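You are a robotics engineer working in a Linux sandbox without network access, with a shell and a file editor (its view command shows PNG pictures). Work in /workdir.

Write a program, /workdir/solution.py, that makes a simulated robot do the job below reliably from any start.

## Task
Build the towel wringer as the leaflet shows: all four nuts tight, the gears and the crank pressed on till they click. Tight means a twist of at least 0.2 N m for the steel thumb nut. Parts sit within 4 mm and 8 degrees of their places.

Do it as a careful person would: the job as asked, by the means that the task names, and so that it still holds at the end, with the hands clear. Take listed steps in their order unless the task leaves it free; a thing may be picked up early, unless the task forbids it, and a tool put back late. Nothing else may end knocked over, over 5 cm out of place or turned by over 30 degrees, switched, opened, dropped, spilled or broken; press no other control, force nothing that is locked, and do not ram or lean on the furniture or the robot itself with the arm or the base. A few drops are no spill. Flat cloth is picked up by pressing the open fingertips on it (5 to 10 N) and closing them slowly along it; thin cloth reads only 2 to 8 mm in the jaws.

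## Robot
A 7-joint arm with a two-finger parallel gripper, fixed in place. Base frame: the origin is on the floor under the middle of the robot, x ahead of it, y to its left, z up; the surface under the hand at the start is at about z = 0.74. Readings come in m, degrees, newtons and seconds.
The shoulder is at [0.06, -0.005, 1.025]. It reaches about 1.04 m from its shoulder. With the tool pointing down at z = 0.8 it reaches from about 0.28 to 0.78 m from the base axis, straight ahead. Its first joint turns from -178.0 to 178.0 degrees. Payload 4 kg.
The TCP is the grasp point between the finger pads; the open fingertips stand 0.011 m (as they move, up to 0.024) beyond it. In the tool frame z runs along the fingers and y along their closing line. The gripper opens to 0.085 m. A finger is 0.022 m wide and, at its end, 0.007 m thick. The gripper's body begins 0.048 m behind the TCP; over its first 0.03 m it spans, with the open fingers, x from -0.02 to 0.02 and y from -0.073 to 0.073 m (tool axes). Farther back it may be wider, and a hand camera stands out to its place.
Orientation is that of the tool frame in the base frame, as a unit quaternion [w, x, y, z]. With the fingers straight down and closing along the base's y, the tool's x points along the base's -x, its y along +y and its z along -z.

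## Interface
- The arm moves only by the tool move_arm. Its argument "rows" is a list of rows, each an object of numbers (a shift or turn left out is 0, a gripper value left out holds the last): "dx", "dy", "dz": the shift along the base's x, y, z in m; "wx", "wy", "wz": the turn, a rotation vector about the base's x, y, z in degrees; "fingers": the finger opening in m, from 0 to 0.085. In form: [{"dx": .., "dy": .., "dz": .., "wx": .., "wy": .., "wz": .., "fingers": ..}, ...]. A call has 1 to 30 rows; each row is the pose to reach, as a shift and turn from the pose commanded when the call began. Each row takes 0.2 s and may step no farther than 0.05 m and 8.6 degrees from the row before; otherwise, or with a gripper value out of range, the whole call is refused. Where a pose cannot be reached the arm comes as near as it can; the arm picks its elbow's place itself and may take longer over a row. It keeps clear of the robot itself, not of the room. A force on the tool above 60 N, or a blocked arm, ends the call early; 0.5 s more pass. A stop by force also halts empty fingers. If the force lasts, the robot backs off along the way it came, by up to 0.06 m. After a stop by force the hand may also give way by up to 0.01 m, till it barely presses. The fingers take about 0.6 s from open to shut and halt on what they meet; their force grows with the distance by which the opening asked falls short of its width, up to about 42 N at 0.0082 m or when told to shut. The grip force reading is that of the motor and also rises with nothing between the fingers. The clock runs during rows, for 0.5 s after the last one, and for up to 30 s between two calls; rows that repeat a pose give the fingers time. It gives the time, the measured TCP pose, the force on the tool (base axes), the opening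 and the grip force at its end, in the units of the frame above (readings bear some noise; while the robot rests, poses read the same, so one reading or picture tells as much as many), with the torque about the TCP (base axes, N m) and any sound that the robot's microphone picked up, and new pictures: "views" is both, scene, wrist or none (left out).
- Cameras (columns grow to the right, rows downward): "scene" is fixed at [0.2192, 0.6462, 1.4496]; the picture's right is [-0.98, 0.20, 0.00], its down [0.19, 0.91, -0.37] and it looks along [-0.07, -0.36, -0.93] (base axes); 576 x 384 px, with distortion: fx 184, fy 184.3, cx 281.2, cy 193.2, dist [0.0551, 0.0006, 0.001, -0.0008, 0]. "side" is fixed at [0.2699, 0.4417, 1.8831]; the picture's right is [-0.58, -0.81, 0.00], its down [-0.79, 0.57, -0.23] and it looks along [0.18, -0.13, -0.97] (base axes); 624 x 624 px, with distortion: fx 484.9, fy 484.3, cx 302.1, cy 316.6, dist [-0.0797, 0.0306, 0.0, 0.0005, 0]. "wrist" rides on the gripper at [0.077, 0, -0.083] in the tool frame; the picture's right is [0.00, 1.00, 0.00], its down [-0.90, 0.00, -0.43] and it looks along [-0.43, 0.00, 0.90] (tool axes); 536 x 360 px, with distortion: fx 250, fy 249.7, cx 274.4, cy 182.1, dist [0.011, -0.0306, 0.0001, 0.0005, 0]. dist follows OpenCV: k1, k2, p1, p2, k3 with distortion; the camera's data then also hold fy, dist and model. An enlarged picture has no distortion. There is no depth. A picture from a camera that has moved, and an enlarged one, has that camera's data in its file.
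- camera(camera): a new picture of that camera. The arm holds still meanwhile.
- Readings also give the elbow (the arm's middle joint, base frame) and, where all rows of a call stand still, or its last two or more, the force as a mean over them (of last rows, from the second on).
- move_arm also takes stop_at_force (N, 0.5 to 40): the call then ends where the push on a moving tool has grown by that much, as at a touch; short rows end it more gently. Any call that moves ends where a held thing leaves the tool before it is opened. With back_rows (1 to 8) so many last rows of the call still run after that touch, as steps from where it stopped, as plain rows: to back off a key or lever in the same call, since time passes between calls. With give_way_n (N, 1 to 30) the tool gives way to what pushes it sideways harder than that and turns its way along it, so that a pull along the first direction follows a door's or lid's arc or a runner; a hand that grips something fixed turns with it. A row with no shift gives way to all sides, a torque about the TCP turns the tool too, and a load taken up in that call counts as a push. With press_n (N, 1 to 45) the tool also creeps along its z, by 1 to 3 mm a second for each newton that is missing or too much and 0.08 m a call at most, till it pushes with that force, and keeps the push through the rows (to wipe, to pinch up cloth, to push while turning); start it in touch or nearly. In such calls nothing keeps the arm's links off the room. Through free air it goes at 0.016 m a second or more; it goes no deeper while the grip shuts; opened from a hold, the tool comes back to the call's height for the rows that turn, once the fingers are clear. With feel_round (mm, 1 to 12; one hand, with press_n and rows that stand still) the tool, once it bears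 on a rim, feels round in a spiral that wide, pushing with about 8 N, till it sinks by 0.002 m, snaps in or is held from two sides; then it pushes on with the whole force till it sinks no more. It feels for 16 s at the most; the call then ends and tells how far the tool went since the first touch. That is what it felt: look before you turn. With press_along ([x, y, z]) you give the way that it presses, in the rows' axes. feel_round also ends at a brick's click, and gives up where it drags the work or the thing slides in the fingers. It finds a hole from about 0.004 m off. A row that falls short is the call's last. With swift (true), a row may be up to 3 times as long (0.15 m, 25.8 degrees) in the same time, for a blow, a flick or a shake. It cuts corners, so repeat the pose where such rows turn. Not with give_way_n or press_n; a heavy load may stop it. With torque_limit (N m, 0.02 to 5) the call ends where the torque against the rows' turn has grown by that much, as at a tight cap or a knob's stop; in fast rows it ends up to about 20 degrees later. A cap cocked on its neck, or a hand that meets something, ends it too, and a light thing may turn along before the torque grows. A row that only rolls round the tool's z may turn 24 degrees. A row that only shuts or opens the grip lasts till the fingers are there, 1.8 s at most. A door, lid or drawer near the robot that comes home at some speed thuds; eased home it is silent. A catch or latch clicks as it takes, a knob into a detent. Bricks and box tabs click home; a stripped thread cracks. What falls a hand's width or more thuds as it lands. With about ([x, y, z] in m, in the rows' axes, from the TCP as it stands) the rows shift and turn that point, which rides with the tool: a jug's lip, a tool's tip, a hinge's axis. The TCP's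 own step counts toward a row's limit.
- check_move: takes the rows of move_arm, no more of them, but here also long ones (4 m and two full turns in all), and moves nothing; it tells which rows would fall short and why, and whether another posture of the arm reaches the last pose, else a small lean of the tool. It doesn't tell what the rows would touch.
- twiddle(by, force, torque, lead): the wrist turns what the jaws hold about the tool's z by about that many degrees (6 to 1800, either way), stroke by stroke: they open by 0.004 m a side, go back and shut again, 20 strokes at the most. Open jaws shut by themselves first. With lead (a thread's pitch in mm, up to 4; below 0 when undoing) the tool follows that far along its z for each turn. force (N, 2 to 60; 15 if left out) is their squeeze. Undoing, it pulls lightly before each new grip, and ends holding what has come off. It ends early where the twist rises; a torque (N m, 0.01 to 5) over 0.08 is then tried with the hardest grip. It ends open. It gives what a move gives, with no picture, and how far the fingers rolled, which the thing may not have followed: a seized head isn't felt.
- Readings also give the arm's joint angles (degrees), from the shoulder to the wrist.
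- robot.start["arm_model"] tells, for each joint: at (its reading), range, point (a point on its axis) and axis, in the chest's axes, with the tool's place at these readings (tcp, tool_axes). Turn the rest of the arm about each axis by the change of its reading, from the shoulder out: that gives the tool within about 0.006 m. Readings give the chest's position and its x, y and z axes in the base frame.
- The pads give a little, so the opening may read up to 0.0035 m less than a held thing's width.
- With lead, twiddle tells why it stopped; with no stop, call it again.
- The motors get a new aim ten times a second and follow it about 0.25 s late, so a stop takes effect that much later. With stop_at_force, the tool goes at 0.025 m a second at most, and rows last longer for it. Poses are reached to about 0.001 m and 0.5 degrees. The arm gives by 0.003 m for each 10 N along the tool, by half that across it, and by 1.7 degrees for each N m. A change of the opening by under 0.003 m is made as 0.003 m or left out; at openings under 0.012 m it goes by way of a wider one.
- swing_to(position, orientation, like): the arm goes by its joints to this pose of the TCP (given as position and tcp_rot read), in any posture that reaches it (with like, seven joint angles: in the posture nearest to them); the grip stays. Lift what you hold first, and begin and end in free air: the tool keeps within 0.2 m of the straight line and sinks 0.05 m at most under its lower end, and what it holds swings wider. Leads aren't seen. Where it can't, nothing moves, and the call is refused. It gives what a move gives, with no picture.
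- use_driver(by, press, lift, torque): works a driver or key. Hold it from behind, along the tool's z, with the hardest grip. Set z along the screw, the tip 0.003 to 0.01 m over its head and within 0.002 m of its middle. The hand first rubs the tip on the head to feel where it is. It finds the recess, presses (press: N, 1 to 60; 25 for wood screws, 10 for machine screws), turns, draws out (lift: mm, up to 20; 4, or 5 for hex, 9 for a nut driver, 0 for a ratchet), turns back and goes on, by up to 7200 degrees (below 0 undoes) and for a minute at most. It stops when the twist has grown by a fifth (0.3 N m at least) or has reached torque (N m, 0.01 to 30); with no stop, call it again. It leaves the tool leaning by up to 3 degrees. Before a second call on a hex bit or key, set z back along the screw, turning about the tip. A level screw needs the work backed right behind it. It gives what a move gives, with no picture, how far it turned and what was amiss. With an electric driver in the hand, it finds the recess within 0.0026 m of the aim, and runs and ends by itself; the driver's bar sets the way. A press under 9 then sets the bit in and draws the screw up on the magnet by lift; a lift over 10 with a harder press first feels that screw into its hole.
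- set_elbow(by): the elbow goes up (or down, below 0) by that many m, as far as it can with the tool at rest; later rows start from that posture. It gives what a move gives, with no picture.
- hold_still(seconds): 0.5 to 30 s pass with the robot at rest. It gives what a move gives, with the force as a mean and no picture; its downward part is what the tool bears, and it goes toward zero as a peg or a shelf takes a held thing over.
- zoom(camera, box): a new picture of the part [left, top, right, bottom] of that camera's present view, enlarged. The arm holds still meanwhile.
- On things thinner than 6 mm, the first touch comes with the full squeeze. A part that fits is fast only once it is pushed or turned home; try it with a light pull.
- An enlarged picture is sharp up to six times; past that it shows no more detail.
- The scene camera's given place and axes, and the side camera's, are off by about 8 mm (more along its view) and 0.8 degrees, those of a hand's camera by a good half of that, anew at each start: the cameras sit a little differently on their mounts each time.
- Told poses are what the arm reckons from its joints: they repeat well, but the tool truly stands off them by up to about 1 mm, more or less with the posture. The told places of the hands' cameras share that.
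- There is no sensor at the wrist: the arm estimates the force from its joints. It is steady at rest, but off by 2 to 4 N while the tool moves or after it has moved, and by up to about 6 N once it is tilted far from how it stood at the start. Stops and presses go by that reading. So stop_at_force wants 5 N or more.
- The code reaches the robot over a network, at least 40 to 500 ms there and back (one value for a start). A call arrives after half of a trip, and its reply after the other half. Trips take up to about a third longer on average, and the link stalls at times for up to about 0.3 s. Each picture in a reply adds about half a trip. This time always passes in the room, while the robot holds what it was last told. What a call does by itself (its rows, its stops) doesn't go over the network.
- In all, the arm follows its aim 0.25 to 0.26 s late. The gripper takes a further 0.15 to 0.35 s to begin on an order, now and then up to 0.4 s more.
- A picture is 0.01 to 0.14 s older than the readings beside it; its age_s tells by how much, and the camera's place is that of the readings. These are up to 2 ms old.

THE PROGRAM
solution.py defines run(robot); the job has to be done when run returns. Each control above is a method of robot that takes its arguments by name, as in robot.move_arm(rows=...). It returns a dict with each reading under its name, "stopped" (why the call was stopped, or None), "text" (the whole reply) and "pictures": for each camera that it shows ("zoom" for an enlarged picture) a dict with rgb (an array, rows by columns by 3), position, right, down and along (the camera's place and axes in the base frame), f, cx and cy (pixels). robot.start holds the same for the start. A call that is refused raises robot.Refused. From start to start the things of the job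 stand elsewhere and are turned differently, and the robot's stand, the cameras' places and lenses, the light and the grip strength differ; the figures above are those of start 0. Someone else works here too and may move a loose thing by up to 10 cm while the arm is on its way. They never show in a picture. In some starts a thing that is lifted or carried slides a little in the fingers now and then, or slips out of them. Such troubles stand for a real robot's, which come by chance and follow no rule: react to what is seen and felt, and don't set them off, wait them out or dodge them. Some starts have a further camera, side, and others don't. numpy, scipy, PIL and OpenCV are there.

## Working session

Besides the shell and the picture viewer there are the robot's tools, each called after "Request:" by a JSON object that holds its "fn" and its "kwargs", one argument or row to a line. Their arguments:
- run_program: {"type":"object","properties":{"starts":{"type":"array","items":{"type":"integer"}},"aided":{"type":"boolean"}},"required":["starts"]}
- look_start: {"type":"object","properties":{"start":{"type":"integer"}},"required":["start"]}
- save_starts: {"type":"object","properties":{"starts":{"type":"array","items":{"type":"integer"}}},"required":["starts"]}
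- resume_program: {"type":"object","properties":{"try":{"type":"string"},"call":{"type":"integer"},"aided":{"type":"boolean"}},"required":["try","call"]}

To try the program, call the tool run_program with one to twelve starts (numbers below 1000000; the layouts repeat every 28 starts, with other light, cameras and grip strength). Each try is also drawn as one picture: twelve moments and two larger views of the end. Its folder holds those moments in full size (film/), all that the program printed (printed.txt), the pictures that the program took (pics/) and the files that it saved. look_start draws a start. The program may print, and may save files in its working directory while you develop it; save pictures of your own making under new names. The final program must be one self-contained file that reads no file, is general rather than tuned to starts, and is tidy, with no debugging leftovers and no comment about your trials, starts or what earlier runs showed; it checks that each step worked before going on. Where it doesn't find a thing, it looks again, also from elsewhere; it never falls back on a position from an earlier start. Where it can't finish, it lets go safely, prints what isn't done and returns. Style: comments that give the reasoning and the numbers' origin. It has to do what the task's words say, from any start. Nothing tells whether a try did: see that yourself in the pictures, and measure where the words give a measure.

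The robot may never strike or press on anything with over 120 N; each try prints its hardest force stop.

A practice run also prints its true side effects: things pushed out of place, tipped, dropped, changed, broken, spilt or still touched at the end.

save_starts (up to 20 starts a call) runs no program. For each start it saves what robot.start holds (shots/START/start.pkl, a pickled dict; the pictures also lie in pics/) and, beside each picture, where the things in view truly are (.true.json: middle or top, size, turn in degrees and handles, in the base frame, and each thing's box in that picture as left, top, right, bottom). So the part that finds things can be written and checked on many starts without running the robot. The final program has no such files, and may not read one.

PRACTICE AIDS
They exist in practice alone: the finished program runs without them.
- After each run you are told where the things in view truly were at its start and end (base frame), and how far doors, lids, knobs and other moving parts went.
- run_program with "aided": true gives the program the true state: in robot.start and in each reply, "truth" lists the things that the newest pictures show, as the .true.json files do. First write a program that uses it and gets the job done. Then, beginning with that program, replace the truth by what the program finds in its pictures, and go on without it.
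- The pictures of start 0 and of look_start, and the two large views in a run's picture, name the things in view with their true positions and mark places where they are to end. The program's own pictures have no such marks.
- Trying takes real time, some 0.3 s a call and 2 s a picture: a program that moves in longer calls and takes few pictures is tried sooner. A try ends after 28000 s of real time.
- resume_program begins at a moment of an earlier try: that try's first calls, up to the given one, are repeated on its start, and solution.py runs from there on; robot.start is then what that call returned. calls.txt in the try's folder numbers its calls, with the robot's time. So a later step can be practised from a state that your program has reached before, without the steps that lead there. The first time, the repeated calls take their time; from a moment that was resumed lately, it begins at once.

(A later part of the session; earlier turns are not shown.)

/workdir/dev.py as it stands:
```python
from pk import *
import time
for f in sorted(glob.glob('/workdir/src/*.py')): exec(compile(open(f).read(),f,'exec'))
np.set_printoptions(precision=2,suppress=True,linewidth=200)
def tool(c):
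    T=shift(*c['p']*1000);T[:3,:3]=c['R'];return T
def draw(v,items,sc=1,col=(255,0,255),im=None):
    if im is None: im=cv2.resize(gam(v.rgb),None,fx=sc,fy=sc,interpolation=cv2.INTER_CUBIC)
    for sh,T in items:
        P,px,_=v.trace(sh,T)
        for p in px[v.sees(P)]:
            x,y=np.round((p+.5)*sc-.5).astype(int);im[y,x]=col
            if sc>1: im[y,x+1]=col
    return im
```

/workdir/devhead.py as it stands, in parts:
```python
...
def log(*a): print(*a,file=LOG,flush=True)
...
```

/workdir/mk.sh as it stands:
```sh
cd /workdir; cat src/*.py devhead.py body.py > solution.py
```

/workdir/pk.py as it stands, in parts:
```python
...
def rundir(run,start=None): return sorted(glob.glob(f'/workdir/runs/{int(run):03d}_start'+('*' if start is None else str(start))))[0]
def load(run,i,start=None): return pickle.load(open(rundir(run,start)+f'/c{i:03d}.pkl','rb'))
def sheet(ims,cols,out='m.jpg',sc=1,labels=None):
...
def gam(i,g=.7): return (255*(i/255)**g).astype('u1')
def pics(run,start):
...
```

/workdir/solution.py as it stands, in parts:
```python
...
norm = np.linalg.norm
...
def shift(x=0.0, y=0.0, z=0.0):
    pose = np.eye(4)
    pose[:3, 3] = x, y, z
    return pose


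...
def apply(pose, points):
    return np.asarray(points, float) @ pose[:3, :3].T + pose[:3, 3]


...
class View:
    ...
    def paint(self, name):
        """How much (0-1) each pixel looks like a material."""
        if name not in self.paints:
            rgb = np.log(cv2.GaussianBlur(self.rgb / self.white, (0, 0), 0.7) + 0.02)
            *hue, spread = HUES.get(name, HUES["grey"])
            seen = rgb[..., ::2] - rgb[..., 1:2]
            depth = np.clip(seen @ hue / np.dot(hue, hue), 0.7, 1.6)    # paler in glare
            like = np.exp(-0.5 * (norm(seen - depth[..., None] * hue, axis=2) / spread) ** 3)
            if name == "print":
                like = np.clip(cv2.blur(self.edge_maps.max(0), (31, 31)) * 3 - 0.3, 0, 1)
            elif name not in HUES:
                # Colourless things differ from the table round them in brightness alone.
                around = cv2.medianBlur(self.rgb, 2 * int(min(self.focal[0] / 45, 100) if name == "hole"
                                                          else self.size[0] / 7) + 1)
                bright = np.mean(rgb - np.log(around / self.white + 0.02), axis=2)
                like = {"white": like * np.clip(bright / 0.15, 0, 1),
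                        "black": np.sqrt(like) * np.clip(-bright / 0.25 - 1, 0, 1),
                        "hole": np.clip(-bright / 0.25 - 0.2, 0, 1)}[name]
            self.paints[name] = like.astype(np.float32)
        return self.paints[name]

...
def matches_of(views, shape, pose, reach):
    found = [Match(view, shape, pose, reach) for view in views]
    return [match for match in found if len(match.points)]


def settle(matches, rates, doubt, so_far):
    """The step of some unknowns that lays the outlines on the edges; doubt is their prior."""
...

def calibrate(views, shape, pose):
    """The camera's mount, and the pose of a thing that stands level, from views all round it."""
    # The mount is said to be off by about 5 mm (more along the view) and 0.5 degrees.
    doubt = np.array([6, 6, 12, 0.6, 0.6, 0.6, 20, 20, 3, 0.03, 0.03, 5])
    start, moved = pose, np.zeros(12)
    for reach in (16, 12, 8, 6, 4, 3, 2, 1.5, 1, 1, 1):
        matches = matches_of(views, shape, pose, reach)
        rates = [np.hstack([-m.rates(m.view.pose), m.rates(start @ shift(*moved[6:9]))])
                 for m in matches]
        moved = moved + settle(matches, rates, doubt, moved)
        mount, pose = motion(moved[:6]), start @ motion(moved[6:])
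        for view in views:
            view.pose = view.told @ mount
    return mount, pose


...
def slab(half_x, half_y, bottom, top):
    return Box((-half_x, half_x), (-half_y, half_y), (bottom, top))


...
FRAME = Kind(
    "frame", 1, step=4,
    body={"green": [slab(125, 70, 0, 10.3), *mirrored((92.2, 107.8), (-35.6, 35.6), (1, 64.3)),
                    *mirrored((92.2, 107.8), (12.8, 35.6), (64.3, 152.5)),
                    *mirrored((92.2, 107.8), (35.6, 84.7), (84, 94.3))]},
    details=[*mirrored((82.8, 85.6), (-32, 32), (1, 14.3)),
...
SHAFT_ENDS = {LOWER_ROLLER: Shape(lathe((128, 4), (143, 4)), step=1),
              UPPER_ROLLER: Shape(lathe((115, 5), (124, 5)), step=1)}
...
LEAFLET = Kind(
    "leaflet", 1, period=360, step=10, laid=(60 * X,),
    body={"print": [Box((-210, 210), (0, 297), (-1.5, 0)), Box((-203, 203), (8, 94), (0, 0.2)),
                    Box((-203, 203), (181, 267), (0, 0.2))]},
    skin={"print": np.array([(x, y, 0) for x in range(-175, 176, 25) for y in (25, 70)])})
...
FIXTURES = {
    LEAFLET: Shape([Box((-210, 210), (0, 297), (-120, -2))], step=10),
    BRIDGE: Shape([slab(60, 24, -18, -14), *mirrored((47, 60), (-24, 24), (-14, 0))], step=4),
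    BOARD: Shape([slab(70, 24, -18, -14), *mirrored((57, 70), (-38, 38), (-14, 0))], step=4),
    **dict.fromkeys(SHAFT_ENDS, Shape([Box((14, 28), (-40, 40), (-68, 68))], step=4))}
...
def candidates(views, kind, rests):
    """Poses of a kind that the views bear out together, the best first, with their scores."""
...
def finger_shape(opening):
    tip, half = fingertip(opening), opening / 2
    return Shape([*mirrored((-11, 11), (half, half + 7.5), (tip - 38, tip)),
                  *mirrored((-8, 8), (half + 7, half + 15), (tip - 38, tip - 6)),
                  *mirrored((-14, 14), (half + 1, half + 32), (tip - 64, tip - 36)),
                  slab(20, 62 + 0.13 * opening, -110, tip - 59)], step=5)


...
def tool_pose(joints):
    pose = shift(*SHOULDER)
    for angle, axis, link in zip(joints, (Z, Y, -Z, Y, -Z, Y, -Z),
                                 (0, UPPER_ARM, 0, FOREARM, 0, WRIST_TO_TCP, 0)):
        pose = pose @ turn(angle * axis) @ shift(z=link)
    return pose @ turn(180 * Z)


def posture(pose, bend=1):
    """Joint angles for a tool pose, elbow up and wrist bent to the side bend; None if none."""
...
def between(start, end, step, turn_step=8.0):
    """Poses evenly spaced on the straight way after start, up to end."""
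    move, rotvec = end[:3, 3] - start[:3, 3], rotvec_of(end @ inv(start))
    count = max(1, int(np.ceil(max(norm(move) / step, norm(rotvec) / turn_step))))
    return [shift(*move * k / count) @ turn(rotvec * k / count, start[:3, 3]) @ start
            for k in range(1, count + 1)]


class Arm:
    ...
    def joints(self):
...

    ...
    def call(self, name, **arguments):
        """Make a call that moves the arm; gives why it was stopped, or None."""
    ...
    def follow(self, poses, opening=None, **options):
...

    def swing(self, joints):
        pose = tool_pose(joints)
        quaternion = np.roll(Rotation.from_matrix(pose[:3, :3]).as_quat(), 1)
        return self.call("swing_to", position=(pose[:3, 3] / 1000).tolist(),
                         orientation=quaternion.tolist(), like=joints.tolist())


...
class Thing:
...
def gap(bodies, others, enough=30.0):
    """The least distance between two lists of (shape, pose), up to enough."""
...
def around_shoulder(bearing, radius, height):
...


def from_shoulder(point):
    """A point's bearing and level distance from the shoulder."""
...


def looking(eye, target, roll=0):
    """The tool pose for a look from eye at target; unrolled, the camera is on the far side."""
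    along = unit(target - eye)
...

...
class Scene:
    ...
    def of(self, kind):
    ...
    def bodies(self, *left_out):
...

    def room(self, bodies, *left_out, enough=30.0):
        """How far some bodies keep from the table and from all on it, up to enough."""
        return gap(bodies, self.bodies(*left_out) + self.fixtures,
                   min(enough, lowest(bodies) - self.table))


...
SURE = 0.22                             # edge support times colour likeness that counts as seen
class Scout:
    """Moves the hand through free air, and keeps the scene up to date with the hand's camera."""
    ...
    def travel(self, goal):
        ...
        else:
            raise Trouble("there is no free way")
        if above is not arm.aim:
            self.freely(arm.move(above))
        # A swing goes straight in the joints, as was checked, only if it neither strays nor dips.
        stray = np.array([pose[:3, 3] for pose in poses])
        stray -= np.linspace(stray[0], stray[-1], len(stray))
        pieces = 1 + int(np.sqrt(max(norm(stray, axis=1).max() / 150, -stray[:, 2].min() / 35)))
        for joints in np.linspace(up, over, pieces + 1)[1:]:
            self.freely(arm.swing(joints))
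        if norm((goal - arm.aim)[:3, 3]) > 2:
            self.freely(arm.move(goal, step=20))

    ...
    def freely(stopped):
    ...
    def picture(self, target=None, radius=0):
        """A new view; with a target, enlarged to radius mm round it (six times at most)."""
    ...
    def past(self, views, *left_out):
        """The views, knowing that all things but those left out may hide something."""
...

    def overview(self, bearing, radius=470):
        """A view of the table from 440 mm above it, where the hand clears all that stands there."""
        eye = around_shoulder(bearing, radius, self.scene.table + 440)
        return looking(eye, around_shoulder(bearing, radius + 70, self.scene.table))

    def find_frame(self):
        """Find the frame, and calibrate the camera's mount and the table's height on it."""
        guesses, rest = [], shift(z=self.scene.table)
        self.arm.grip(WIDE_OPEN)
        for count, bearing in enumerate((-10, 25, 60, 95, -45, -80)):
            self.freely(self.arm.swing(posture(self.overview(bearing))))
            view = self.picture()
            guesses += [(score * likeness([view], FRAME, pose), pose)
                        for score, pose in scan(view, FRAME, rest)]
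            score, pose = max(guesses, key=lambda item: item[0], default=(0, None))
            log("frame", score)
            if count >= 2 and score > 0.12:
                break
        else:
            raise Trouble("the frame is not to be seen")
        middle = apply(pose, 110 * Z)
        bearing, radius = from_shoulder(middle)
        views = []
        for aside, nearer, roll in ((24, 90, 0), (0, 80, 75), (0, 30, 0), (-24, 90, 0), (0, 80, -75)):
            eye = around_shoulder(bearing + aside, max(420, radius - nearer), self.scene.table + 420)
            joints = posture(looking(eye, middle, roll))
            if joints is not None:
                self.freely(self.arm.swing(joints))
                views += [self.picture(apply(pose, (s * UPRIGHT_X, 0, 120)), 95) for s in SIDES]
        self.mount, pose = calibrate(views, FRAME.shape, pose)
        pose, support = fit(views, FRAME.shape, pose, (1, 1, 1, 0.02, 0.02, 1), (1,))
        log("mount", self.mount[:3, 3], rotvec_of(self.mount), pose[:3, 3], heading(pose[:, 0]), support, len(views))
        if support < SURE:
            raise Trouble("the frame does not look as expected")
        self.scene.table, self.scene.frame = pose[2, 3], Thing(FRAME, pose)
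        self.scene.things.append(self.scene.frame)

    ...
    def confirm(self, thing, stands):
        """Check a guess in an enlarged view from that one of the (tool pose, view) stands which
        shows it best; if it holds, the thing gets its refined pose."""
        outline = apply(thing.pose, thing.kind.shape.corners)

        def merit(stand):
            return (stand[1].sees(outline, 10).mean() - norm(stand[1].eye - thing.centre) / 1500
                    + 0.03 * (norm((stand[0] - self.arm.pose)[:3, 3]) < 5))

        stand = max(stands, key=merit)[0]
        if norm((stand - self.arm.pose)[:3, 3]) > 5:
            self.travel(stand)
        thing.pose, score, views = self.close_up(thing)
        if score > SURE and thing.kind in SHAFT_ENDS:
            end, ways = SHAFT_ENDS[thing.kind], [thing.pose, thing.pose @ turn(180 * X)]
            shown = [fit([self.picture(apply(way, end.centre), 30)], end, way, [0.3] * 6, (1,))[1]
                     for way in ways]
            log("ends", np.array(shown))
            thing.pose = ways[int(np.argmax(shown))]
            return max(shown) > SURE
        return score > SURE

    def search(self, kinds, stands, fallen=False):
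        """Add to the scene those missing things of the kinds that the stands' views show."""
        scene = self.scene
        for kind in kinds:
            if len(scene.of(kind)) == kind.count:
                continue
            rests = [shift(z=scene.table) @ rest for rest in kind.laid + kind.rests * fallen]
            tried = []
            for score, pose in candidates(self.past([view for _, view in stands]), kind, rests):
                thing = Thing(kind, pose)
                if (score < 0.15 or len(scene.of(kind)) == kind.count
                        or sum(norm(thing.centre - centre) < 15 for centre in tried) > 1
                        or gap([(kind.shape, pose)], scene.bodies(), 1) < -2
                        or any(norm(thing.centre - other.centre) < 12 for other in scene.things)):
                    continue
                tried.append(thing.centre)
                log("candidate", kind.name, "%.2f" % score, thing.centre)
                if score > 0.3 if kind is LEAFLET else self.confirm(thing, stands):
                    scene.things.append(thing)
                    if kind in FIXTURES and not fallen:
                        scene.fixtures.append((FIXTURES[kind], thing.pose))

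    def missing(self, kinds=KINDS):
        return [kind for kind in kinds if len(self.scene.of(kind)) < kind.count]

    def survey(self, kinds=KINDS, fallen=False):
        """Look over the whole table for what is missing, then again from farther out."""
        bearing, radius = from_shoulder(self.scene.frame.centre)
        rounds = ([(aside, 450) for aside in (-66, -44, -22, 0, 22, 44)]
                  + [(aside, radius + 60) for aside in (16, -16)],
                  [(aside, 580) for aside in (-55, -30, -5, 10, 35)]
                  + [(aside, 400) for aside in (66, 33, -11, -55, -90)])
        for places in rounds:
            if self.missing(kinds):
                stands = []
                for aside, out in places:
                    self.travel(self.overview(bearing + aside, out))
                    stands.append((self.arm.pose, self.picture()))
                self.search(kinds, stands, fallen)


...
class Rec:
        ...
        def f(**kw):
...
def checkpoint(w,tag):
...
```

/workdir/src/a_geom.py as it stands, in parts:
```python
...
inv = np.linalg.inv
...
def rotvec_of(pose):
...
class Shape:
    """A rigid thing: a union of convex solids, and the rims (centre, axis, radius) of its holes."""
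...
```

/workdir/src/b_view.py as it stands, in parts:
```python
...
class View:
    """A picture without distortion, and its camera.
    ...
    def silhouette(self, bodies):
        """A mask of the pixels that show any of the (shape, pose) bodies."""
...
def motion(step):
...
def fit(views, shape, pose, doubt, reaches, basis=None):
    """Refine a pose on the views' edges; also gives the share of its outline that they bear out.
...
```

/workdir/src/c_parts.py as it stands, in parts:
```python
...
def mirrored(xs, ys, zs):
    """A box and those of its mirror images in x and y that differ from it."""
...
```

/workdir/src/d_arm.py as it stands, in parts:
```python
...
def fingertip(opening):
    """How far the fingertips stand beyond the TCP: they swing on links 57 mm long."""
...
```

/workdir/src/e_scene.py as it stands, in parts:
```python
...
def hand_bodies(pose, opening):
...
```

```bash
cd /workdir; grep -v -e '#' -e candid runs/011_start26/log.txt | cut -c1-150;  grep -v -e '#' -e candid runs/011_start0/log.txt | sed 's/\] *\[.*\]/]/' | cut -c1-150
```

```text
frame 0.1237167
frame 0.2612372
frame 0.2612372
mount [ -1.83   5.17 -13.89] [ 0.07 -0.41  0.22] [501.88  91.24 742.26] 87.33376920618409 0.5796618884719181 10
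close_up bridge [ 641.44 -269.58  761.06] [ 0.25  0.63 -0.59] [ 0.3  -0.09 -0.12] 0.60 0.96
close_up upper roller [430.88 369.82 769.24] [ 0.33  0.38 -0.46] [-0.13  0.05  0.04] 0.60 0.99
ends [0.19 0.49]
close_up lower roller [355.02 396.16 770.8 ] [-0.45 -1.32  0.06] [ 0.02 -0.01  0.13] 0.57 0.93
ends [0.   0.58]
close_up feed board [537.23 366.44 759.16] [-0.59 -1.88 -0.06] [-0.01  0.   -0.42] 0.82 1.00
close_up feed board [613.15 367.46 759.77] [-0.73 -0.37  0.06] [ 0.   -0.07 -0.14] 0.65 1.00
close_up crank [ 456.23 -275.6   755.33] [-0.39 -0.71  2.2 ] [-1.63 -3.11 -0.17] 0.53 0.89
close_up gear [ 540.08 -200.8   741.58] [1.13 0.61 0.1 ] [0.04 0.02 0.  ] 0.52 0.29
close_up gear [ 540.1  -200.81  741.53] [1.14 0.6  0.05] [0.03 0.02 0.  ] 0.52 0.28
close_up gear [ 243.56 -285.54  742.17] [ 0.   -1.99 -0.04] [0.01 0.01 0.  ] 0.22 0.44
close_up gear [331.43 851.37 742.24] [ 0.23 -0.75 -0.03] [-0.   -0.01  0.  ] 0.16 0.15
close_up gear [331.2  837.94 742.18] [ 0.04  1.1  -0.03] [-0.01  0.   -0.  ] 0.13 0.00
close_up gear [985.91  21.4  742.28] [ 0.42  1.67 -0.01] [-0.    0.02 -0.  ] 0.10 0.23
close_up gear [330.75 798.38 742.39] [ 0.58 -0.34 -0.03] [ 0.01 -0.   -0.  ] 0.15 0.18
close_up gear [343.11 797.98 742.14] [-1.99 -1.82 -0.05] [-0.   -0.01 -0.  ] 0.08 0.09
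close_up gear [359.88 788.84 742.25] [0.92 0.14 0.  ] [-0.03 -0.01 -0.  ] 0.14 0.01
close_up gear [359.87 788.88 742.18] [ 0.91 -0.02  0.  ] [-0.02 -0.01 -0.  ] 0.14 0.01
close_up bearing block [410.34 -96.67 742.81] [-0.43  0.18 -0.24] [-0.18 -0.1  -0.33] 0.61 0.93
close_up bearing block [ 542.48 -446.06  741.89] [ 0.8  -0.02 -0.77] [-0.16 -0.11 -0.75] 0.69 0.80
close_up spring [ 305.5  -385.42  741.12] [ 0.85  0.01 -0.1 ] [-0.18  0.06  0.06] 0.72 0.49
close_up spring [483.33 -68.86 741.06] [ 0.78  0.03 -0.13] [ 0.13  0.14 -0.01] 0.74 0.47
close_up drip pan [242.06 335.68 742.84] [1.81 0.65 0.  ] [-0.   -0.13  1.01] 0.21 1.00
close_up drip pan [242.3  368.96 742.99] [ 1.63 -1.28 -0.  ] [-0.   -0.1   0.01] 0.19 1.00
close_up drip pan [ 187.45 -483.77  742.19] [ 0.68 -0.68 -0.01] [-0.01 -0.04  0.42] 0.20 0.97
close_up drip pan [ 240.72 -428.23  741.68] [-0.03  1.3  -0.01] [ 0.02 -0.08 -1.35] 0.27 0.99
close_up pressure saddle [ 331.   -242.84  742.79] [ 1.33 -0.46 -0.15] [-0.02 -0.01  0.25] 0.67 0.90
close_up pressure saddle [359.25 156.45 742.23] [-1.43 -1.79 -0.01] [-0.01  0.03 -0.45] 0.39 0.85
close_up thumb nut [ 457.88 -186.79  742.22] [ 0.14  0.03 -0.41] [-0.08  0.   -0.02] 0.72 1.00
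close_up thumb nut [ 553.48 -139.65  743.78] [ 1.24 -0.52 -0.21] [-0.05 -0.01  0.01] 0.61 1.00
close_up thumb nut [ 448.97 -350.24  743.22] [ 1.3  -0.44 -0.52] [-0.01 -0.05  0.01] 0.64 1.00
close_up thumb nut [236.4  302.01 742.21] [-1.33  0.2  -0.03] [-0.01 -0.02  0.  ] 0.19 1.00
close_up thumb nut [ 245.2  -294.97  742.27] [-1.35 -1.17  0.01] [0.   0.03 0.  ] 0.21 0.96
close_up thumb nut [253.44 283.02 742.21] [-0.09 -1.65 -0.01] [-0. -0.  0.] 0.19 1.00
close_up thumb nut [ 461.18 -196.23  741.67] [2.05 4.92 0.05] [-0.  0.  0.] 0.29 0.51
close_up thumb nut [ 464.51 -407.18  741.92] [ 3.49 -0.42  0.04] [-0.04 -0.03 -0.01] 0.26 0.00
close_up thumb nut [320.64 856.56 742.07] [-0.93 -0.01  0.02] [ 0.02 -0.01  0.  ] 0.20 0.00
Traceback (most recent call last):
  File "solution.py", line 1288, in run
    w.find_frame();w.survey();log('missing',[k.name for k in w.missing()]);checkpoint(w,'survey')
                   ~~~~~~~~^^
  File "solution.py", line 1241, in survey
    self.travel(self.overview(bearing + aside, out))
    ~~~~~~~~~~~^^^^^^^^^^^^^^^^^^^^^^^^^^^^^^^^^^^^^
  File "solution.py", line 1101, in travel
    self.freely(arm.swing(joints))
                ~~~~~~~~~^^^^^^^^
  File "solution.py", line 799, in swing
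    return self.call("swing_to", position=(pose[:3, 3] / 1000).tolist(),
           ~~~~~~~~~^^^^^^^^^^^^^^^^^^^^^^^^^^^^^^^^^^^^^^^^^^^^^^^^^^^^
  File "solution.py", line 771, in call
    raise Trouble(f"{name} was refused: {refusal}") from None
<run_path>.Trouble: swing_to was refused: it found no way there; nothing moved

frame 0.22148186
frame 0.51034385
frame 0.51034385
mount [-4.13  0.83 -4.08] 94.0169935682948 0.555931440039514 10
close_up bridge [664.66 -49.77 756.95] 0.62 0.98
close_up upper roller [480.15 596.54 766.1 ] 0.62 0.99
ends [0.14 0.49]
close_up lower roller [402.54 616.32 767.74] 0.56 0.84
ends [0.   0.59]
close_up feed board [579.8  592.11 756.73] 0.58 1.00
close_up feed board [655.85 587.95 756.63] 0.66 1.00
close_up crank [554.64 128.3  749.96] 0.54 0.94
close_up gear [ 633.46 -228.2   738.66] 0.49 0.29
close_up gear [ 633.43 -228.18  738.64] 0.50 0.30
close_up gear [377.37 113.09 739.05] 0.58 0.36
close_up gear [377.36 113.06 739.14] 0.59 0.36
close_up gear [660.04 488.7  738.89] 0.25 0.75
close_up gear [ 293.91 -202.93  740.02] 0.13 0.18
close_up gear [ 292.76 -178.11  739.72] 0.21 0.44
close_up gear [ 391.44 1040.58  739.66] 0.18 0.38
close_up gear [ 294.47 -221.22  739.67] 0.17 0.19
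close_up gear [ 386.67 1000.5   739.85] 0.22 0.69
close_up bearing block [ 567.24 -267.92  739.08] 0.71 0.97
close_up bearing block [699.16 202.47 738.86] 0.72 0.97
close_up spring [811.64  32.81 739.51] 0.67 0.99
close_up spring [ 439.82 -182.4   739.6 ] 0.72 0.74
close_up drip pan [365.85 270.4  739.47] 0.46 1.00
close_up pressure saddle [ 468.91 -230.63  740.04] 0.68 0.91
close_up pressure saddle [544.66 -17.67 740.84] 0.64 0.92
close_up thumb nut [458.88 -54.57 739.55] 0.75 1.00
close_up thumb nut [409.98  21.2  739.86] 0.72 0.92
close_up thumb nut [723.41  28.85 739.33] 0.57 0.99
close_up thumb nut [ 477.31 -286.36  739.39] 0.64 1.00
Traceback (most recent call last):
  File "solution.py", line 1288, in run
    w.find_frame();w.survey();log('missing',[k.name for k in w.missing()]);checkpoint(w,'survey')
                   ~~~~~~~~^^
  File "solution.py", line 1241, in survey
    self.travel(self.overview(bearing + aside, out))
    ~~~~~~~~~~~^^^^^^^^^^^^^^^^^^^^^^^^^^^^^^^^^^^^^
  File "solution.py", line 1101, in travel
    self.freely(arm.swing(joints))
                ~~~~~~~~~^^^^^^^^
  File "solution.py", line 799, in swing
    return self.call("swing_to", position=(pose[:3, 3] / 1000).tolist(),
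           ~~~~~~~~~^^^^^^^^^^^^^^^^^^^^^^^^^^^^^^^^^^^^^^^^^^^^^^^^^^^^
  File "solution.py", line 771, in call
    raise Trouble(f"{name} was refused: {refusal}") from None
<run_path>.Trouble: swing_to was refused: it found no way there; nothing moved
```

```bash
cd /workdir && grep -B3 REFUSED runs/011_start*/log.txt | cut -c1-260; grep 'candidate' runs/011_start26/log.txt | tail -16; cat > t.py <<'E'
from dev import *
C=pics(11,26);W=[c for c in C if c['name']=='camera'][4:12]
m=motion(np.array([-1.83,5.17,-13.89,.07,-.41,.22]));O=[]
for c in W:
    v=View(c,m,1);im=gam(v.rgb);s=v.silhouette(hand_bodies(tool(c),85)[:1]);im[s,2]=160;O.append(im)
sheet(O,3)
E
python t.py
```

```text
runs/011_start0/log.txt-  #101 camera pic 59
runs/011_start0/log.txt-  #102 swing_to {'like': [19.59, -11.57, 0.0, 122.89, -0.0, 34.23, 0.0]} t 216.7 [ 421.4  128.6 1067.5] F [0.8, -0.8, 2.4] w 85.3 0.0 q [19, -12, 0, 123, -1, 34, 1]  
runs/011_start0/log.txt-  #103 camera pic 60
runs/011_start0/log.txt:  #104 swing_to {'like': [-24.41, -11.57, 0.0, 122.89, -0.0, 34.23, 0.0]} REFUSED it found no way there; nothing moved
--
runs/011_start26/log.txt-  #118 camera pic 67
runs/011_start26/log.txt-  #119 swing_to {'like': [0.67, -11.72, 0.0, 122.51, -0.0, 34.76, 0.0]} t 254.5 [ 443.     4.  1070.1] F [0.3, 0.5, 0.3] w 85.3 0.0 q [2, -12, 1, 123, 0, 34, 0]  
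runs/011_start26/log.txt-  #120 camera pic 68
runs/011_start26/log.txt:  #121 swing_to {'like': [-43.33, -11.72, 0.0, 122.51, -0.0, 34.76, 0.0]} REFUSED it found no way there; nothing moved
candidate spring 0.41 [482.56 -68.88 754.19]
candidate drip pan 0.34 [240.25 335.04 753.59]
candidate drip pan 0.28 [240.66 370.24 753.74]
candidate drip pan 0.27 [ 186.77 -483.08  752.96]
candidate drip pan 0.24 [ 240.75 -429.53  752.44]
candidate pressure saddle 0.56 [ 329.67 -242.39  754.94]
candidate pressure saddle 0.46 [360.67 158.25 754.24]
candidate thumb nut 0.63 [ 457.74 -186.82  749.93]
candidate thumb nut 0.50 [ 552.23 -139.13  751.28]
candidate thumb nut 0.49 [ 447.67 -349.79  751.03]
candidate thumb nut 0.41 [237.72 301.81 749.54]
candidate thumb nut 0.38 [ 246.55 -293.8   749.56]
candidate thumb nut 0.34 [253.53 284.67 749.52]
candidate thumb nut 0.19 [ 459.13 -201.15  748.93]
candidate thumb nut 0.18 [ 461.02 -406.76  749.18]
candidate thumb nut 0.16 [321.57 856.57 749.34]
```

View /workdir/m.jpg

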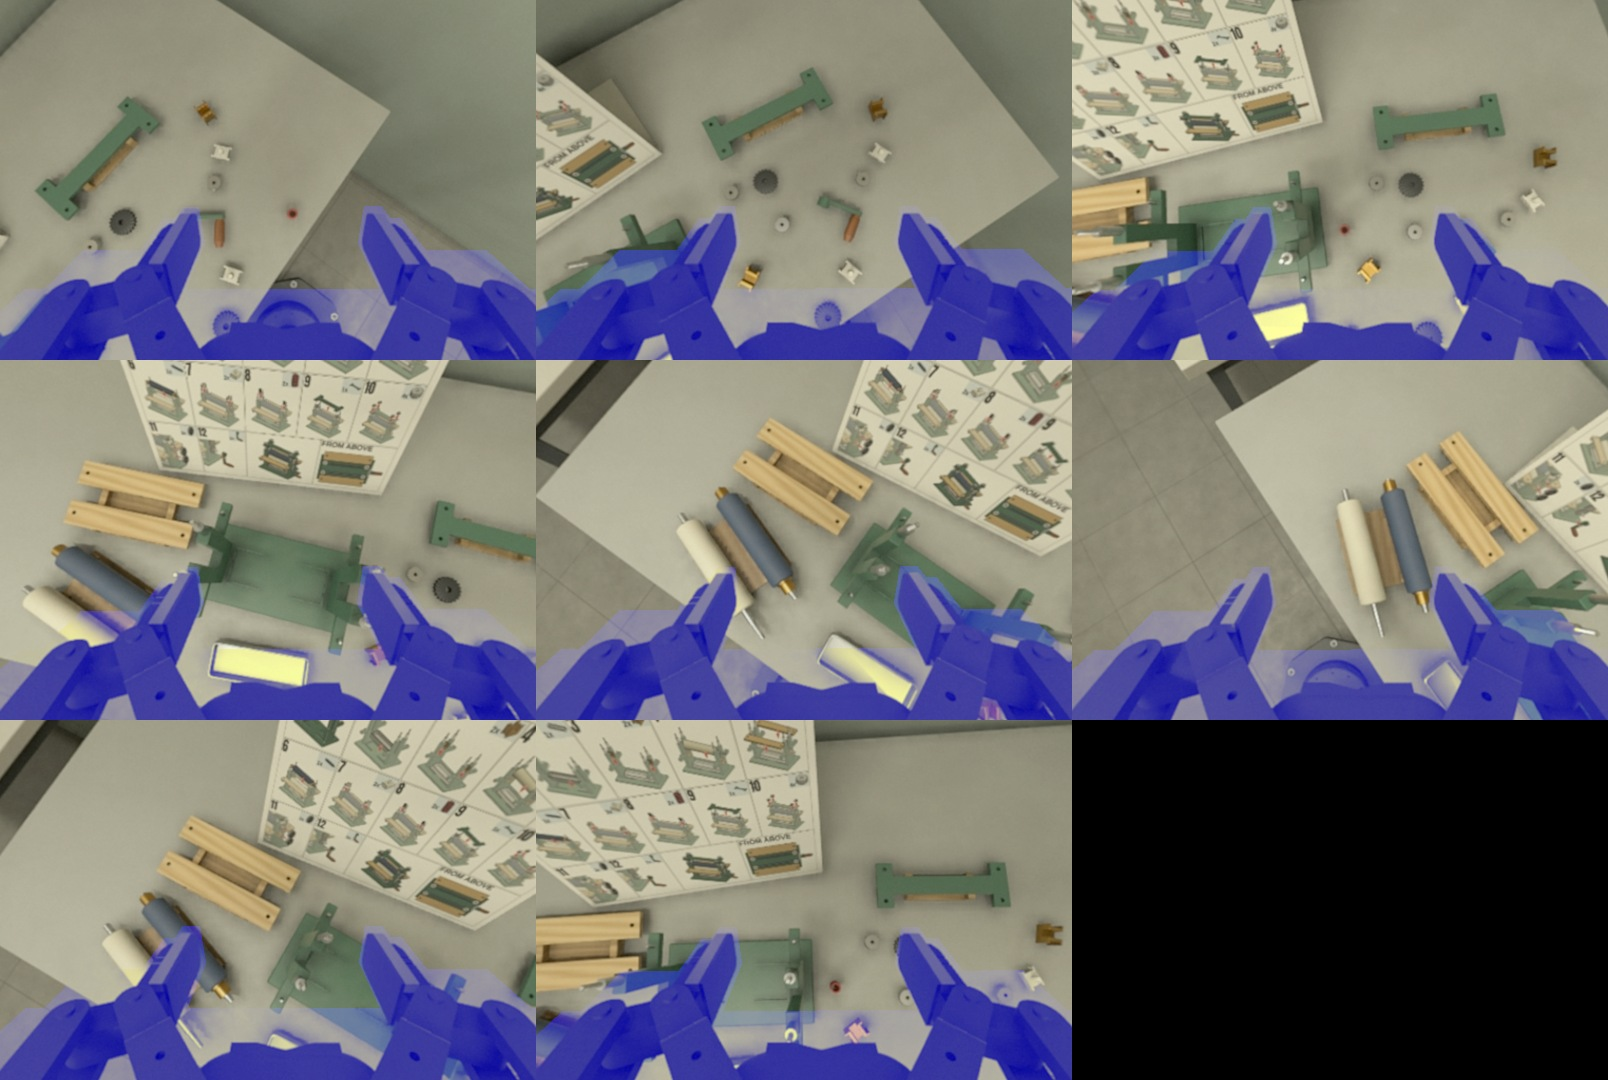

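```bash
cd /workdir && cat > t.py <<'E'
from dev import *
O=[]
def pads(w,i=1.0,o=7.5,x=11,L=37.5):
    t=fingertip(w);return Shape(mirrored((-x,x),(w/2+i,w/2+o),(t-L,t)),step=1)
for s,m in((0,[-3.8,1.1,-4.6,-.07,.28,.13]),(26,[-1.8,4.6,-12.5,.04,-.39,-.07]),(0,[-4.13,.83,-4.08,0,0,0]),(26,[-1.83,5.17,-13.89,.07,-.41,.22])):
    if m[3]==0:
        import re;m[3:]=map(float,re.findall(r'\[(.*?)\]',[l for l in open(rundir(11,s)+'/log.txt') if 'mount' in l][0])[1].split());print(m)
    C=[c for c in pics(11,s) if c['name']=='camera'][:10];m=motion(np.array(m));D=[]
    for c in C:
        v=View(c,m,1);T,su=fit([v],pads(85.3,0),tool(c),(3,3,3,.01,.01,1),(3,2,1,.7,.5),tool(c));d=inv(tool(c))@T;D.append(np.r_[d[:3,3],rotvec_of(d)[2],su])
    print(s,np.mean(D,0),np.std(D,0))
m=motion(np.array([-3.8,1.1,-4.6,-.07,.28,.13]))
for i in(41,43,45,47):
    c=load(5,i);v=View(c,m,1);sh=pads(c['width']*1e3,0);T,su=fit([v],sh,tool(c),(3,3,3,.01,.01,1),(3,2,1,.7,.5),tool(c));d=inv(tool(c))@T;print(c['width'],d[:3,3],rotvec_of(d)[2],su);v.rgb=gam(v.rgb);O.append(draw(v,[(sh,T)],1.5))
sheet(O[::2],2)
E
python t.py
```

```text
0 [ 1.2   0.18 -0.73 -0.06  0.42] [0.63 0.3  0.2  0.21 0.02]
26 [ 2.05  0.26 -0.93 -0.1   0.42] [0.7  0.27 0.26 0.2  0.01]
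[-4.13, 0.83, -4.08, -0.09, 0.31, 0.16]
0 [ 1.21 -0.1  -0.18 -0.04  0.42] [0.62 0.31 0.2  0.21 0.02]
26 [ 2.43  0.04 -2.4  -0.11  0.42] [0.3  0.28 0.28 0.15 0.01]
0.0853 [ 0.12  0.3  -0.74] -0.010598127374125382 0.48894287373185463
0.0601 [ 0.25  0.24 -0.86] -0.16886116346217298 0.46863048731736845
0.04 [ 0.57  0.22 -1.2 ] -0.2581603588671447 0.5083662811111163
0.02 [-1.05  0.51  0.55] 0.16128006428298233 0.48045173810679725
```

View /workdir/m.jpg

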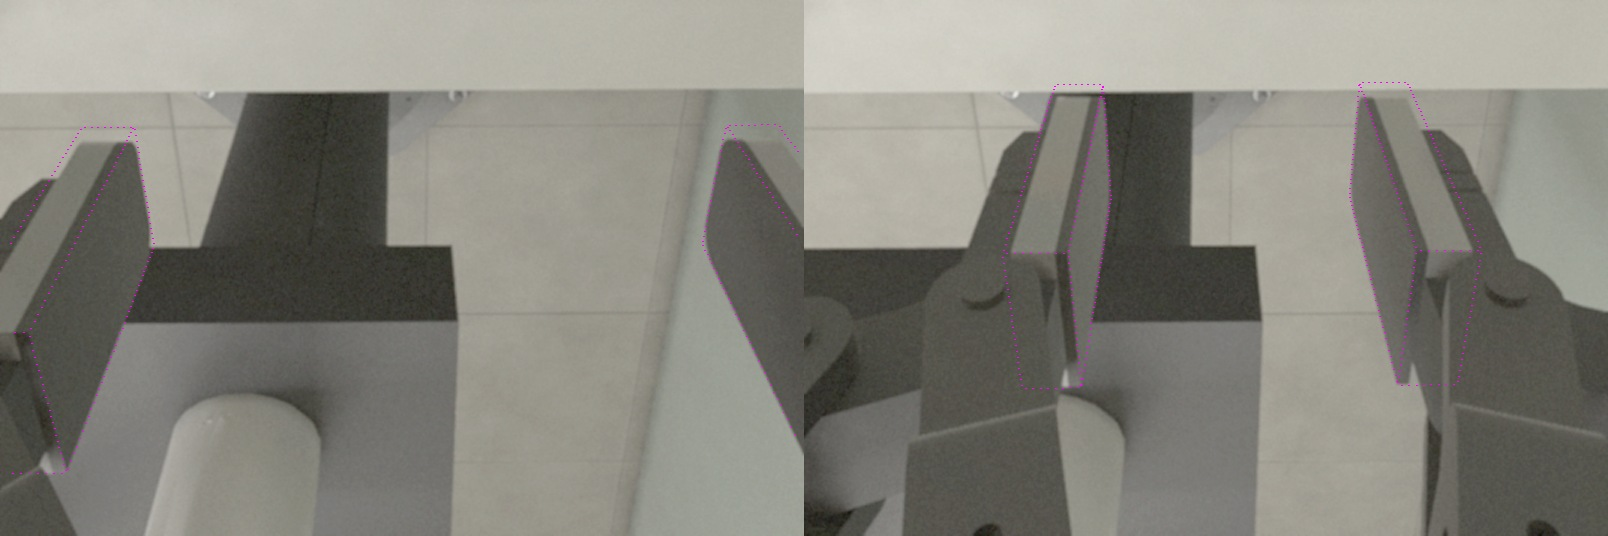

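```bash
cd /workdir && cat > ed.py <<'E'
def sub(f,*pairs):
    p='/workdir/src/'+f if not f.startswith('/') else f
    import glob
    p=glob.glob(p+'*')[0];s=open(p).read()
    for a,b in zip(pairs[::2],pairs[1::2]):
        if isinstance(a,tuple):
            i=s.index(a[0]);j=s.index(a[1],i) if a[1] else len(s);s=s[:i]+b+s[j:]
        else:
            assert s.count(a)==1,(s.count(a),a);s=s.replace(a,b)
    open(p,'w').write(s)
E
python - <<'E'
from ed import *
sub('b_',("                around = cv2.medianBlur","                bright ="),'''                span = self.focal[0] * (0.05 if name == "hole" else 0.6)
                small = cv2.resize(self.rgb, None, fx=min(1, 25 / span), fy=min(1, 25 / span),
                                   interpolation=cv2.INTER_AREA)
                around = cv2.resize(cv2.medianBlur(small, int(min(span, 25)) | 1), tuple(self.size))
''',
("def calibrate(",None),'''def calibrate(views, shape, pose, pads, pad_views):
    """The camera's mount, and the pose of a thing that stands level, from views all round it.

    Those fix the mount's turn well and its shift less well. The shift counts against the fingers,
    so (view, tool pose) pairs that show their pads are given the greater weight.
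    """
    # The mount is said to be off by about 5 mm (more along the view) and 0.5 degrees.
    doubt = np.array([6, 6, 12, 0.6, 0.6, 0.6, 20, 20, 3, 0.03, 0.03, 5])
    start, moved = pose, np.zeros(12)
    for reach in (16, 12, 8, 6, 4, 3, 2, 1.5, 1, 1, 1):
        matches = matches_of(views, shape, pose, reach)
        rates = [np.hstack([-m.rates(m.view.pose), m.rates(start @ shift(*moved[6:9]))])
                 for m in matches]
        for view, tool in pad_views if reach <= 4 else ():
            for match in 4 * matches_of([view], pads, tool, reach / 2):
                matches.append(match)
                rates.append(np.pad(-match.rates(view.pose), ((0, 0), (0, 6))))
        moved = moved + settle(matches, rates, doubt, moved)
        mount, pose = motion(moved[:6]), start @ motion(moved[6:])
        for view in views + [view for view, _ in pad_views]:
            view.pose = view.told @ mount
    return mount, pose
''')
sub('d_',"""                  slab(20, 62 + 0.13 * opening, -110, tip - 59)], step=5)
""","""                  *mirrored((-20, 20), (0.6 * half, 62 + 0.13 * opening), (-110, tip - 59)),
                  slab(20, 40, -110, -68)], step=5)


# The gripping faces of the open fingers, as the camera shows them.
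PAD_FACES = Shape(mirrored((-11, 11), (42.85, 42.9), (-26.5, 10.9)), step=1)
""")
sub('g_',"""        for joints in np.linspace(up, over, pieces + 1)[1:]:
            self.freely(arm.swing(joints))
""","""        for piece in np.array_split(postures[1:], pieces):
            self.freely(arm.swing(piece))
""",
("    def overview(self","    def find_frame"),'''    def overview(self, bearing, radius):
        """A look at the table from 440 mm above it, where the hand clears all that stands there."""
        eye = around_shoulder(bearing, 260 + radius / 2, self.scene.table + 440)
        return looking(eye, around_shoulder(bearing, radius, self.scene.table))

''',
"self.freely(self.arm.swing(posture(self.overview(bearing))))","self.freely(self.arm.swing([posture(self.overview(bearing, 520))]))",
"        views = []\n","        views, pad_views = [], []\n",
"""                self.freely(self.arm.swing(joints))
""","""                self.freely(self.arm.swing([joints]))
                pad_views.append((self.picture(apply(self.arm.pose, -8 * Z), 40), self.arm.pose))
                pad_views[-1][0].hand = []
""","calibrate(views, FRAME.shape, pose)","calibrate(views, FRAME.shape, pose, PAD_FACES, pad_views)",
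"""        if score > SURE and thing.kind in SHAFT_ENDS:""","""        if score > SURE and thing.kind in SHAFT_ENDS:""",
"""            return max(shown) > SURE
        return score > SURE
""","""            score = min(score, max(shown))
        return score
""",
'''        """Check a guess in an enlarged view from that one of the (tool pose, view) stands which
        shows it best; if it holds, the thing gets its refined pose."""''','''        """Refine and score a guess in an enlarged view, from the stand that shows it best."""''',
("            tried = []","    def missing"),'''            tried = []
            for hint, pose in candidates(self.past([view for _, view in stands]), kind, rests):
                thing = Thing(kind, pose)
                plain = sum(score > 2 * SURE for score, _ in tried)
                if hint < 0.15 or len(scene.of(kind)) + plain >= kind.count:
                    break
                near = [score for score, other in tried if norm(thing.centre - other.centre) < 15]
                if scene.admits(thing) and len(near) < 2 and sum(near) < 2 * SURE:
                    log("candidate", kind.name, "%.2f" % hint, thing.centre)
                    tried.append((hint if kind is LEAFLET else self.confirm(thing, stands), thing))
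            for score, thing in sorted(tried, key=lambda item: -item[0]):
                if score > 1.4 * SURE and len(scene.of(kind)) < kind.count and scene.admits(thing):
                    scene.things.append(thing)
                    if kind in FIXTURES and not fallen:
                        scene.fixtures.append((FIXTURES[kind], thing.pose))

''',
("        bearing, radius = from_shoulder(self.scene.frame.centre)","        for places in rounds"),'''        bearing, _ = from_shoulder(self.scene.frame.centre)
        rounds = ([(aside, 420) for aside in (-66, -44, -22, 0, 22, 44)]
                  + [(aside, 700) for aside in (32, 10, -12, -36)],
                  [(aside, 620) for aside in (-60, -25, 0, 20, 50)]
                  + [(aside, 350) for aside in (66, 33, 11, -11, -33, -55, -85)])
''')
sub('d_',("    def swing(self",None),'''    def swing(self, postures):
        """Go through postures that lie on a line in the joints."""
        poses = [tool_pose(joints) for joints in postures]
        quaternion = np.roll(Rotation.from_matrix(poses[-1][:3, :3]).as_quat(), 1)
        try:
            return self.call("swing_to", position=(poses[-1][:3, 3] / 1000).tolist(),
                             orientation=quaternion.tolist(), like=postures[-1].tolist())
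        except Trouble:
            # Rows take the tool the same way, but leave the elbow's place to the arm.
            return self.follow([pose for start, end in zip([self.aim] + poses, poses)
                                for pose in between(start, end, 30)] + poses[-1:])
''')
sub('e_',"    def room(self",'''    def admits(self, thing):
        """Whether a new thing's place is not taken by a known one."""
        return (gap([(thing.kind.shape, thing.pose)], self.bodies(), 1) > -2
                and all(norm(thing.centre - other.centre) > 12 for other in self.things))

    def room(self''')
E
cat > body.py <<'E'
def run(robot):
    robot=Rec(robot);w=Scout(robot)
    try:
        w.find_frame();w.survey();log('missing',[k.name for k in w.missing()]);checkpoint(w,'survey')
    except Exception: log(traceback.format_exc())
E
sh mk.sh; python -c "exec(open('solution.py').read())"
```

```text
(no output)
```

Request:
{"fn": "run_program", "kwargs": {
  "starts": [26],
  "aided": true
}}

```text
start 26: the program ran to its end; ended at 178 s after 89 calls; force stops 0; side effects: none; picture: runs/012_start26/film.png
truly, at the start (base frame, m): wringer frame middle [0.503, 0.093, 0.841], turned -92.0 degrees; drip pan middle [0.352, 0.093, 0.751], turned -87.0 degrees; bearing block middle [0.546, -0.446, 0.753], turned -106.0 degrees; pressure saddle middle [0.331, -0.244, 0.752], turned -72.0 degrees; coil spring middle [0.485, -0.069, 0.753], turned 155.0 degrees; bearing block middle [0.412, -0.097, 0.753], turned 33.0 degrees; pressure saddle middle [0.475, -0.403, 0.752], turned -67.0 degrees; coil spring middle [0.307, -0.387, 0.753], turned -80.0 degrees; lower roller middle [0.35, 0.385, 0.768], turned 161.0 degrees; upper roller middle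 [0.429, 0.367, 0.768], turned 160.0 degrees; feed board middle [0.537, 0.37, 0.762], turned -90.0 degrees; feed board middle [0.613, 0.37, 0.762], turned -90.0 degrees; bridge middle [0.645, -0.269, 0.762], turned -94.0 degrees; steel thumb nut middle [0.555, -0.139, 0.747], turned 75.0 degrees; steel thumb nut middle [0.459, -0.187, 0.747], turned 35.0 degrees; steel thumb nut middle [0.315, -0.045, 0.747], turned 164.0 degrees
truly, at the end (base frame, m): wringer frame middle [0.503, 0.093, 0.841], turned -92.0 degrees; drip pan middle [0.352, 0.093, 0.751], turned -87.0 degrees; bearing block middle [0.546, -0.446, 0.753], turned -106.0 degrees; pressure saddle middle [0.331, -0.244, 0.752], turned -72.0 degrees; coil spring middle [0.485, -0.069, 0.753], turned 155.0 degrees; bearing block middle [0.412, -0.097, 0.753], turned 33.0 degrees; pressure saddle middle [0.475, -0.403, 0.752], turned -67.0 degrees; coil spring middle [0.307, -0.387, 0.753], turned -80.0 degrees; lower roller middle [0.35, 0.385, 0.768], turned 161.0 degrees; upper roller middle [0.429, 0.367, 0.768], turned 160.0 degrees; feed board middle [0.537, 0.37, 0.762], turned -90.0 degrees; feed board middle [0.613, 0.37, 0.762], turned -90.0 degrees; bridge middle [0.645, -0.269, 0.762], turned -94.0 degrees; steel thumb nut middle [0.555, -0.139, 0.747], turned 75.0 degrees; steel thumb nut middle [0.459, -0.187, 0.747], turned 35.0 degrees; steel thumb nut middle [0.315, -0.045, 0.747], turned 164.0 degrees
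```

```bash
cd /workdir; grep -v -e '#' -e candid runs/012_start26/log.txt | sed '/close_up/s/\] *\[.*\]/]/' | cut -c1-150
```

```text
frame 0.1358595
frame 0.21533954
frame 0.21533954
mount [ -1.81   4.68 -12.18] [ 0.01 -0.42 -0.03] [502.04  91.24 741.37] 87.58704844637901 0.5503696921026587 10
close_up bridge [ 642.89 -269.76  758.84] 0.76 0.95
close_up upper roller [430.58 368.71 768.12] 0.57 0.99
ends [0.22 0.43]
close_up upper roller [430.63 368.76 768.09] 0.57 0.99
ends [0.22 0.43]
close_up upper roller [436.46 385.15 768.62] 0.30 0.86
ends [0.   0.18]
close_up upper roller [423.57 371.46 769.1 ] 0.25 0.89
ends [0.19 0.01]
close_up lower roller [355.69 396.97 768.47] 0.54 0.94
ends [0.   0.55]
close_up feed board [537.14 367.33 758.58] 0.79 1.00
close_up feed board [612.63 368.39 758.48] 0.83 1.00
close_up crank [ 456.74 -275.47  754.01] 0.54 0.91
close_up gear [ 540.42 -200.65  739.98] 0.49 0.97
close_up gear [ 287.92 -172.44  740.3 ] 0.59 0.95
close_up bearing block [411.18 -96.78 741.58] 0.64 0.88
close_up bearing block [ 543.79 -445.93  740.41] 0.71 0.83
close_up spring [ 306.02 -385.8   741.04] 0.74 0.48
close_up spring [ 306.03 -385.74  741.05] 0.74 0.46
close_up spring [483.82 -69.04 742.39] 0.72 0.53
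close_up spring [483.78 -69.11 742.41] 0.73 0.54
close_up drip pan [350.53  92.17 739.76] 0.55 0.97
close_up pressure saddle [ 330.04 -242.89  742.02] 0.61 0.89
close_up pressure saddle [ 473.43 -402.22  742.53] 0.66 0.91
close_up thumb nut [314.32 -44.93 742.59] 0.68 0.74
close_up thumb nut [ 553.71 -138.93  742.05] 0.62 1.00
close_up thumb nut [ 449.97 -350.16  742.12] 0.66 1.00
close_up thumb nut [ 458.09 -186.84  742.43] 0.72 1.00
missing []
== checkpoint survey call 89 real 147
```

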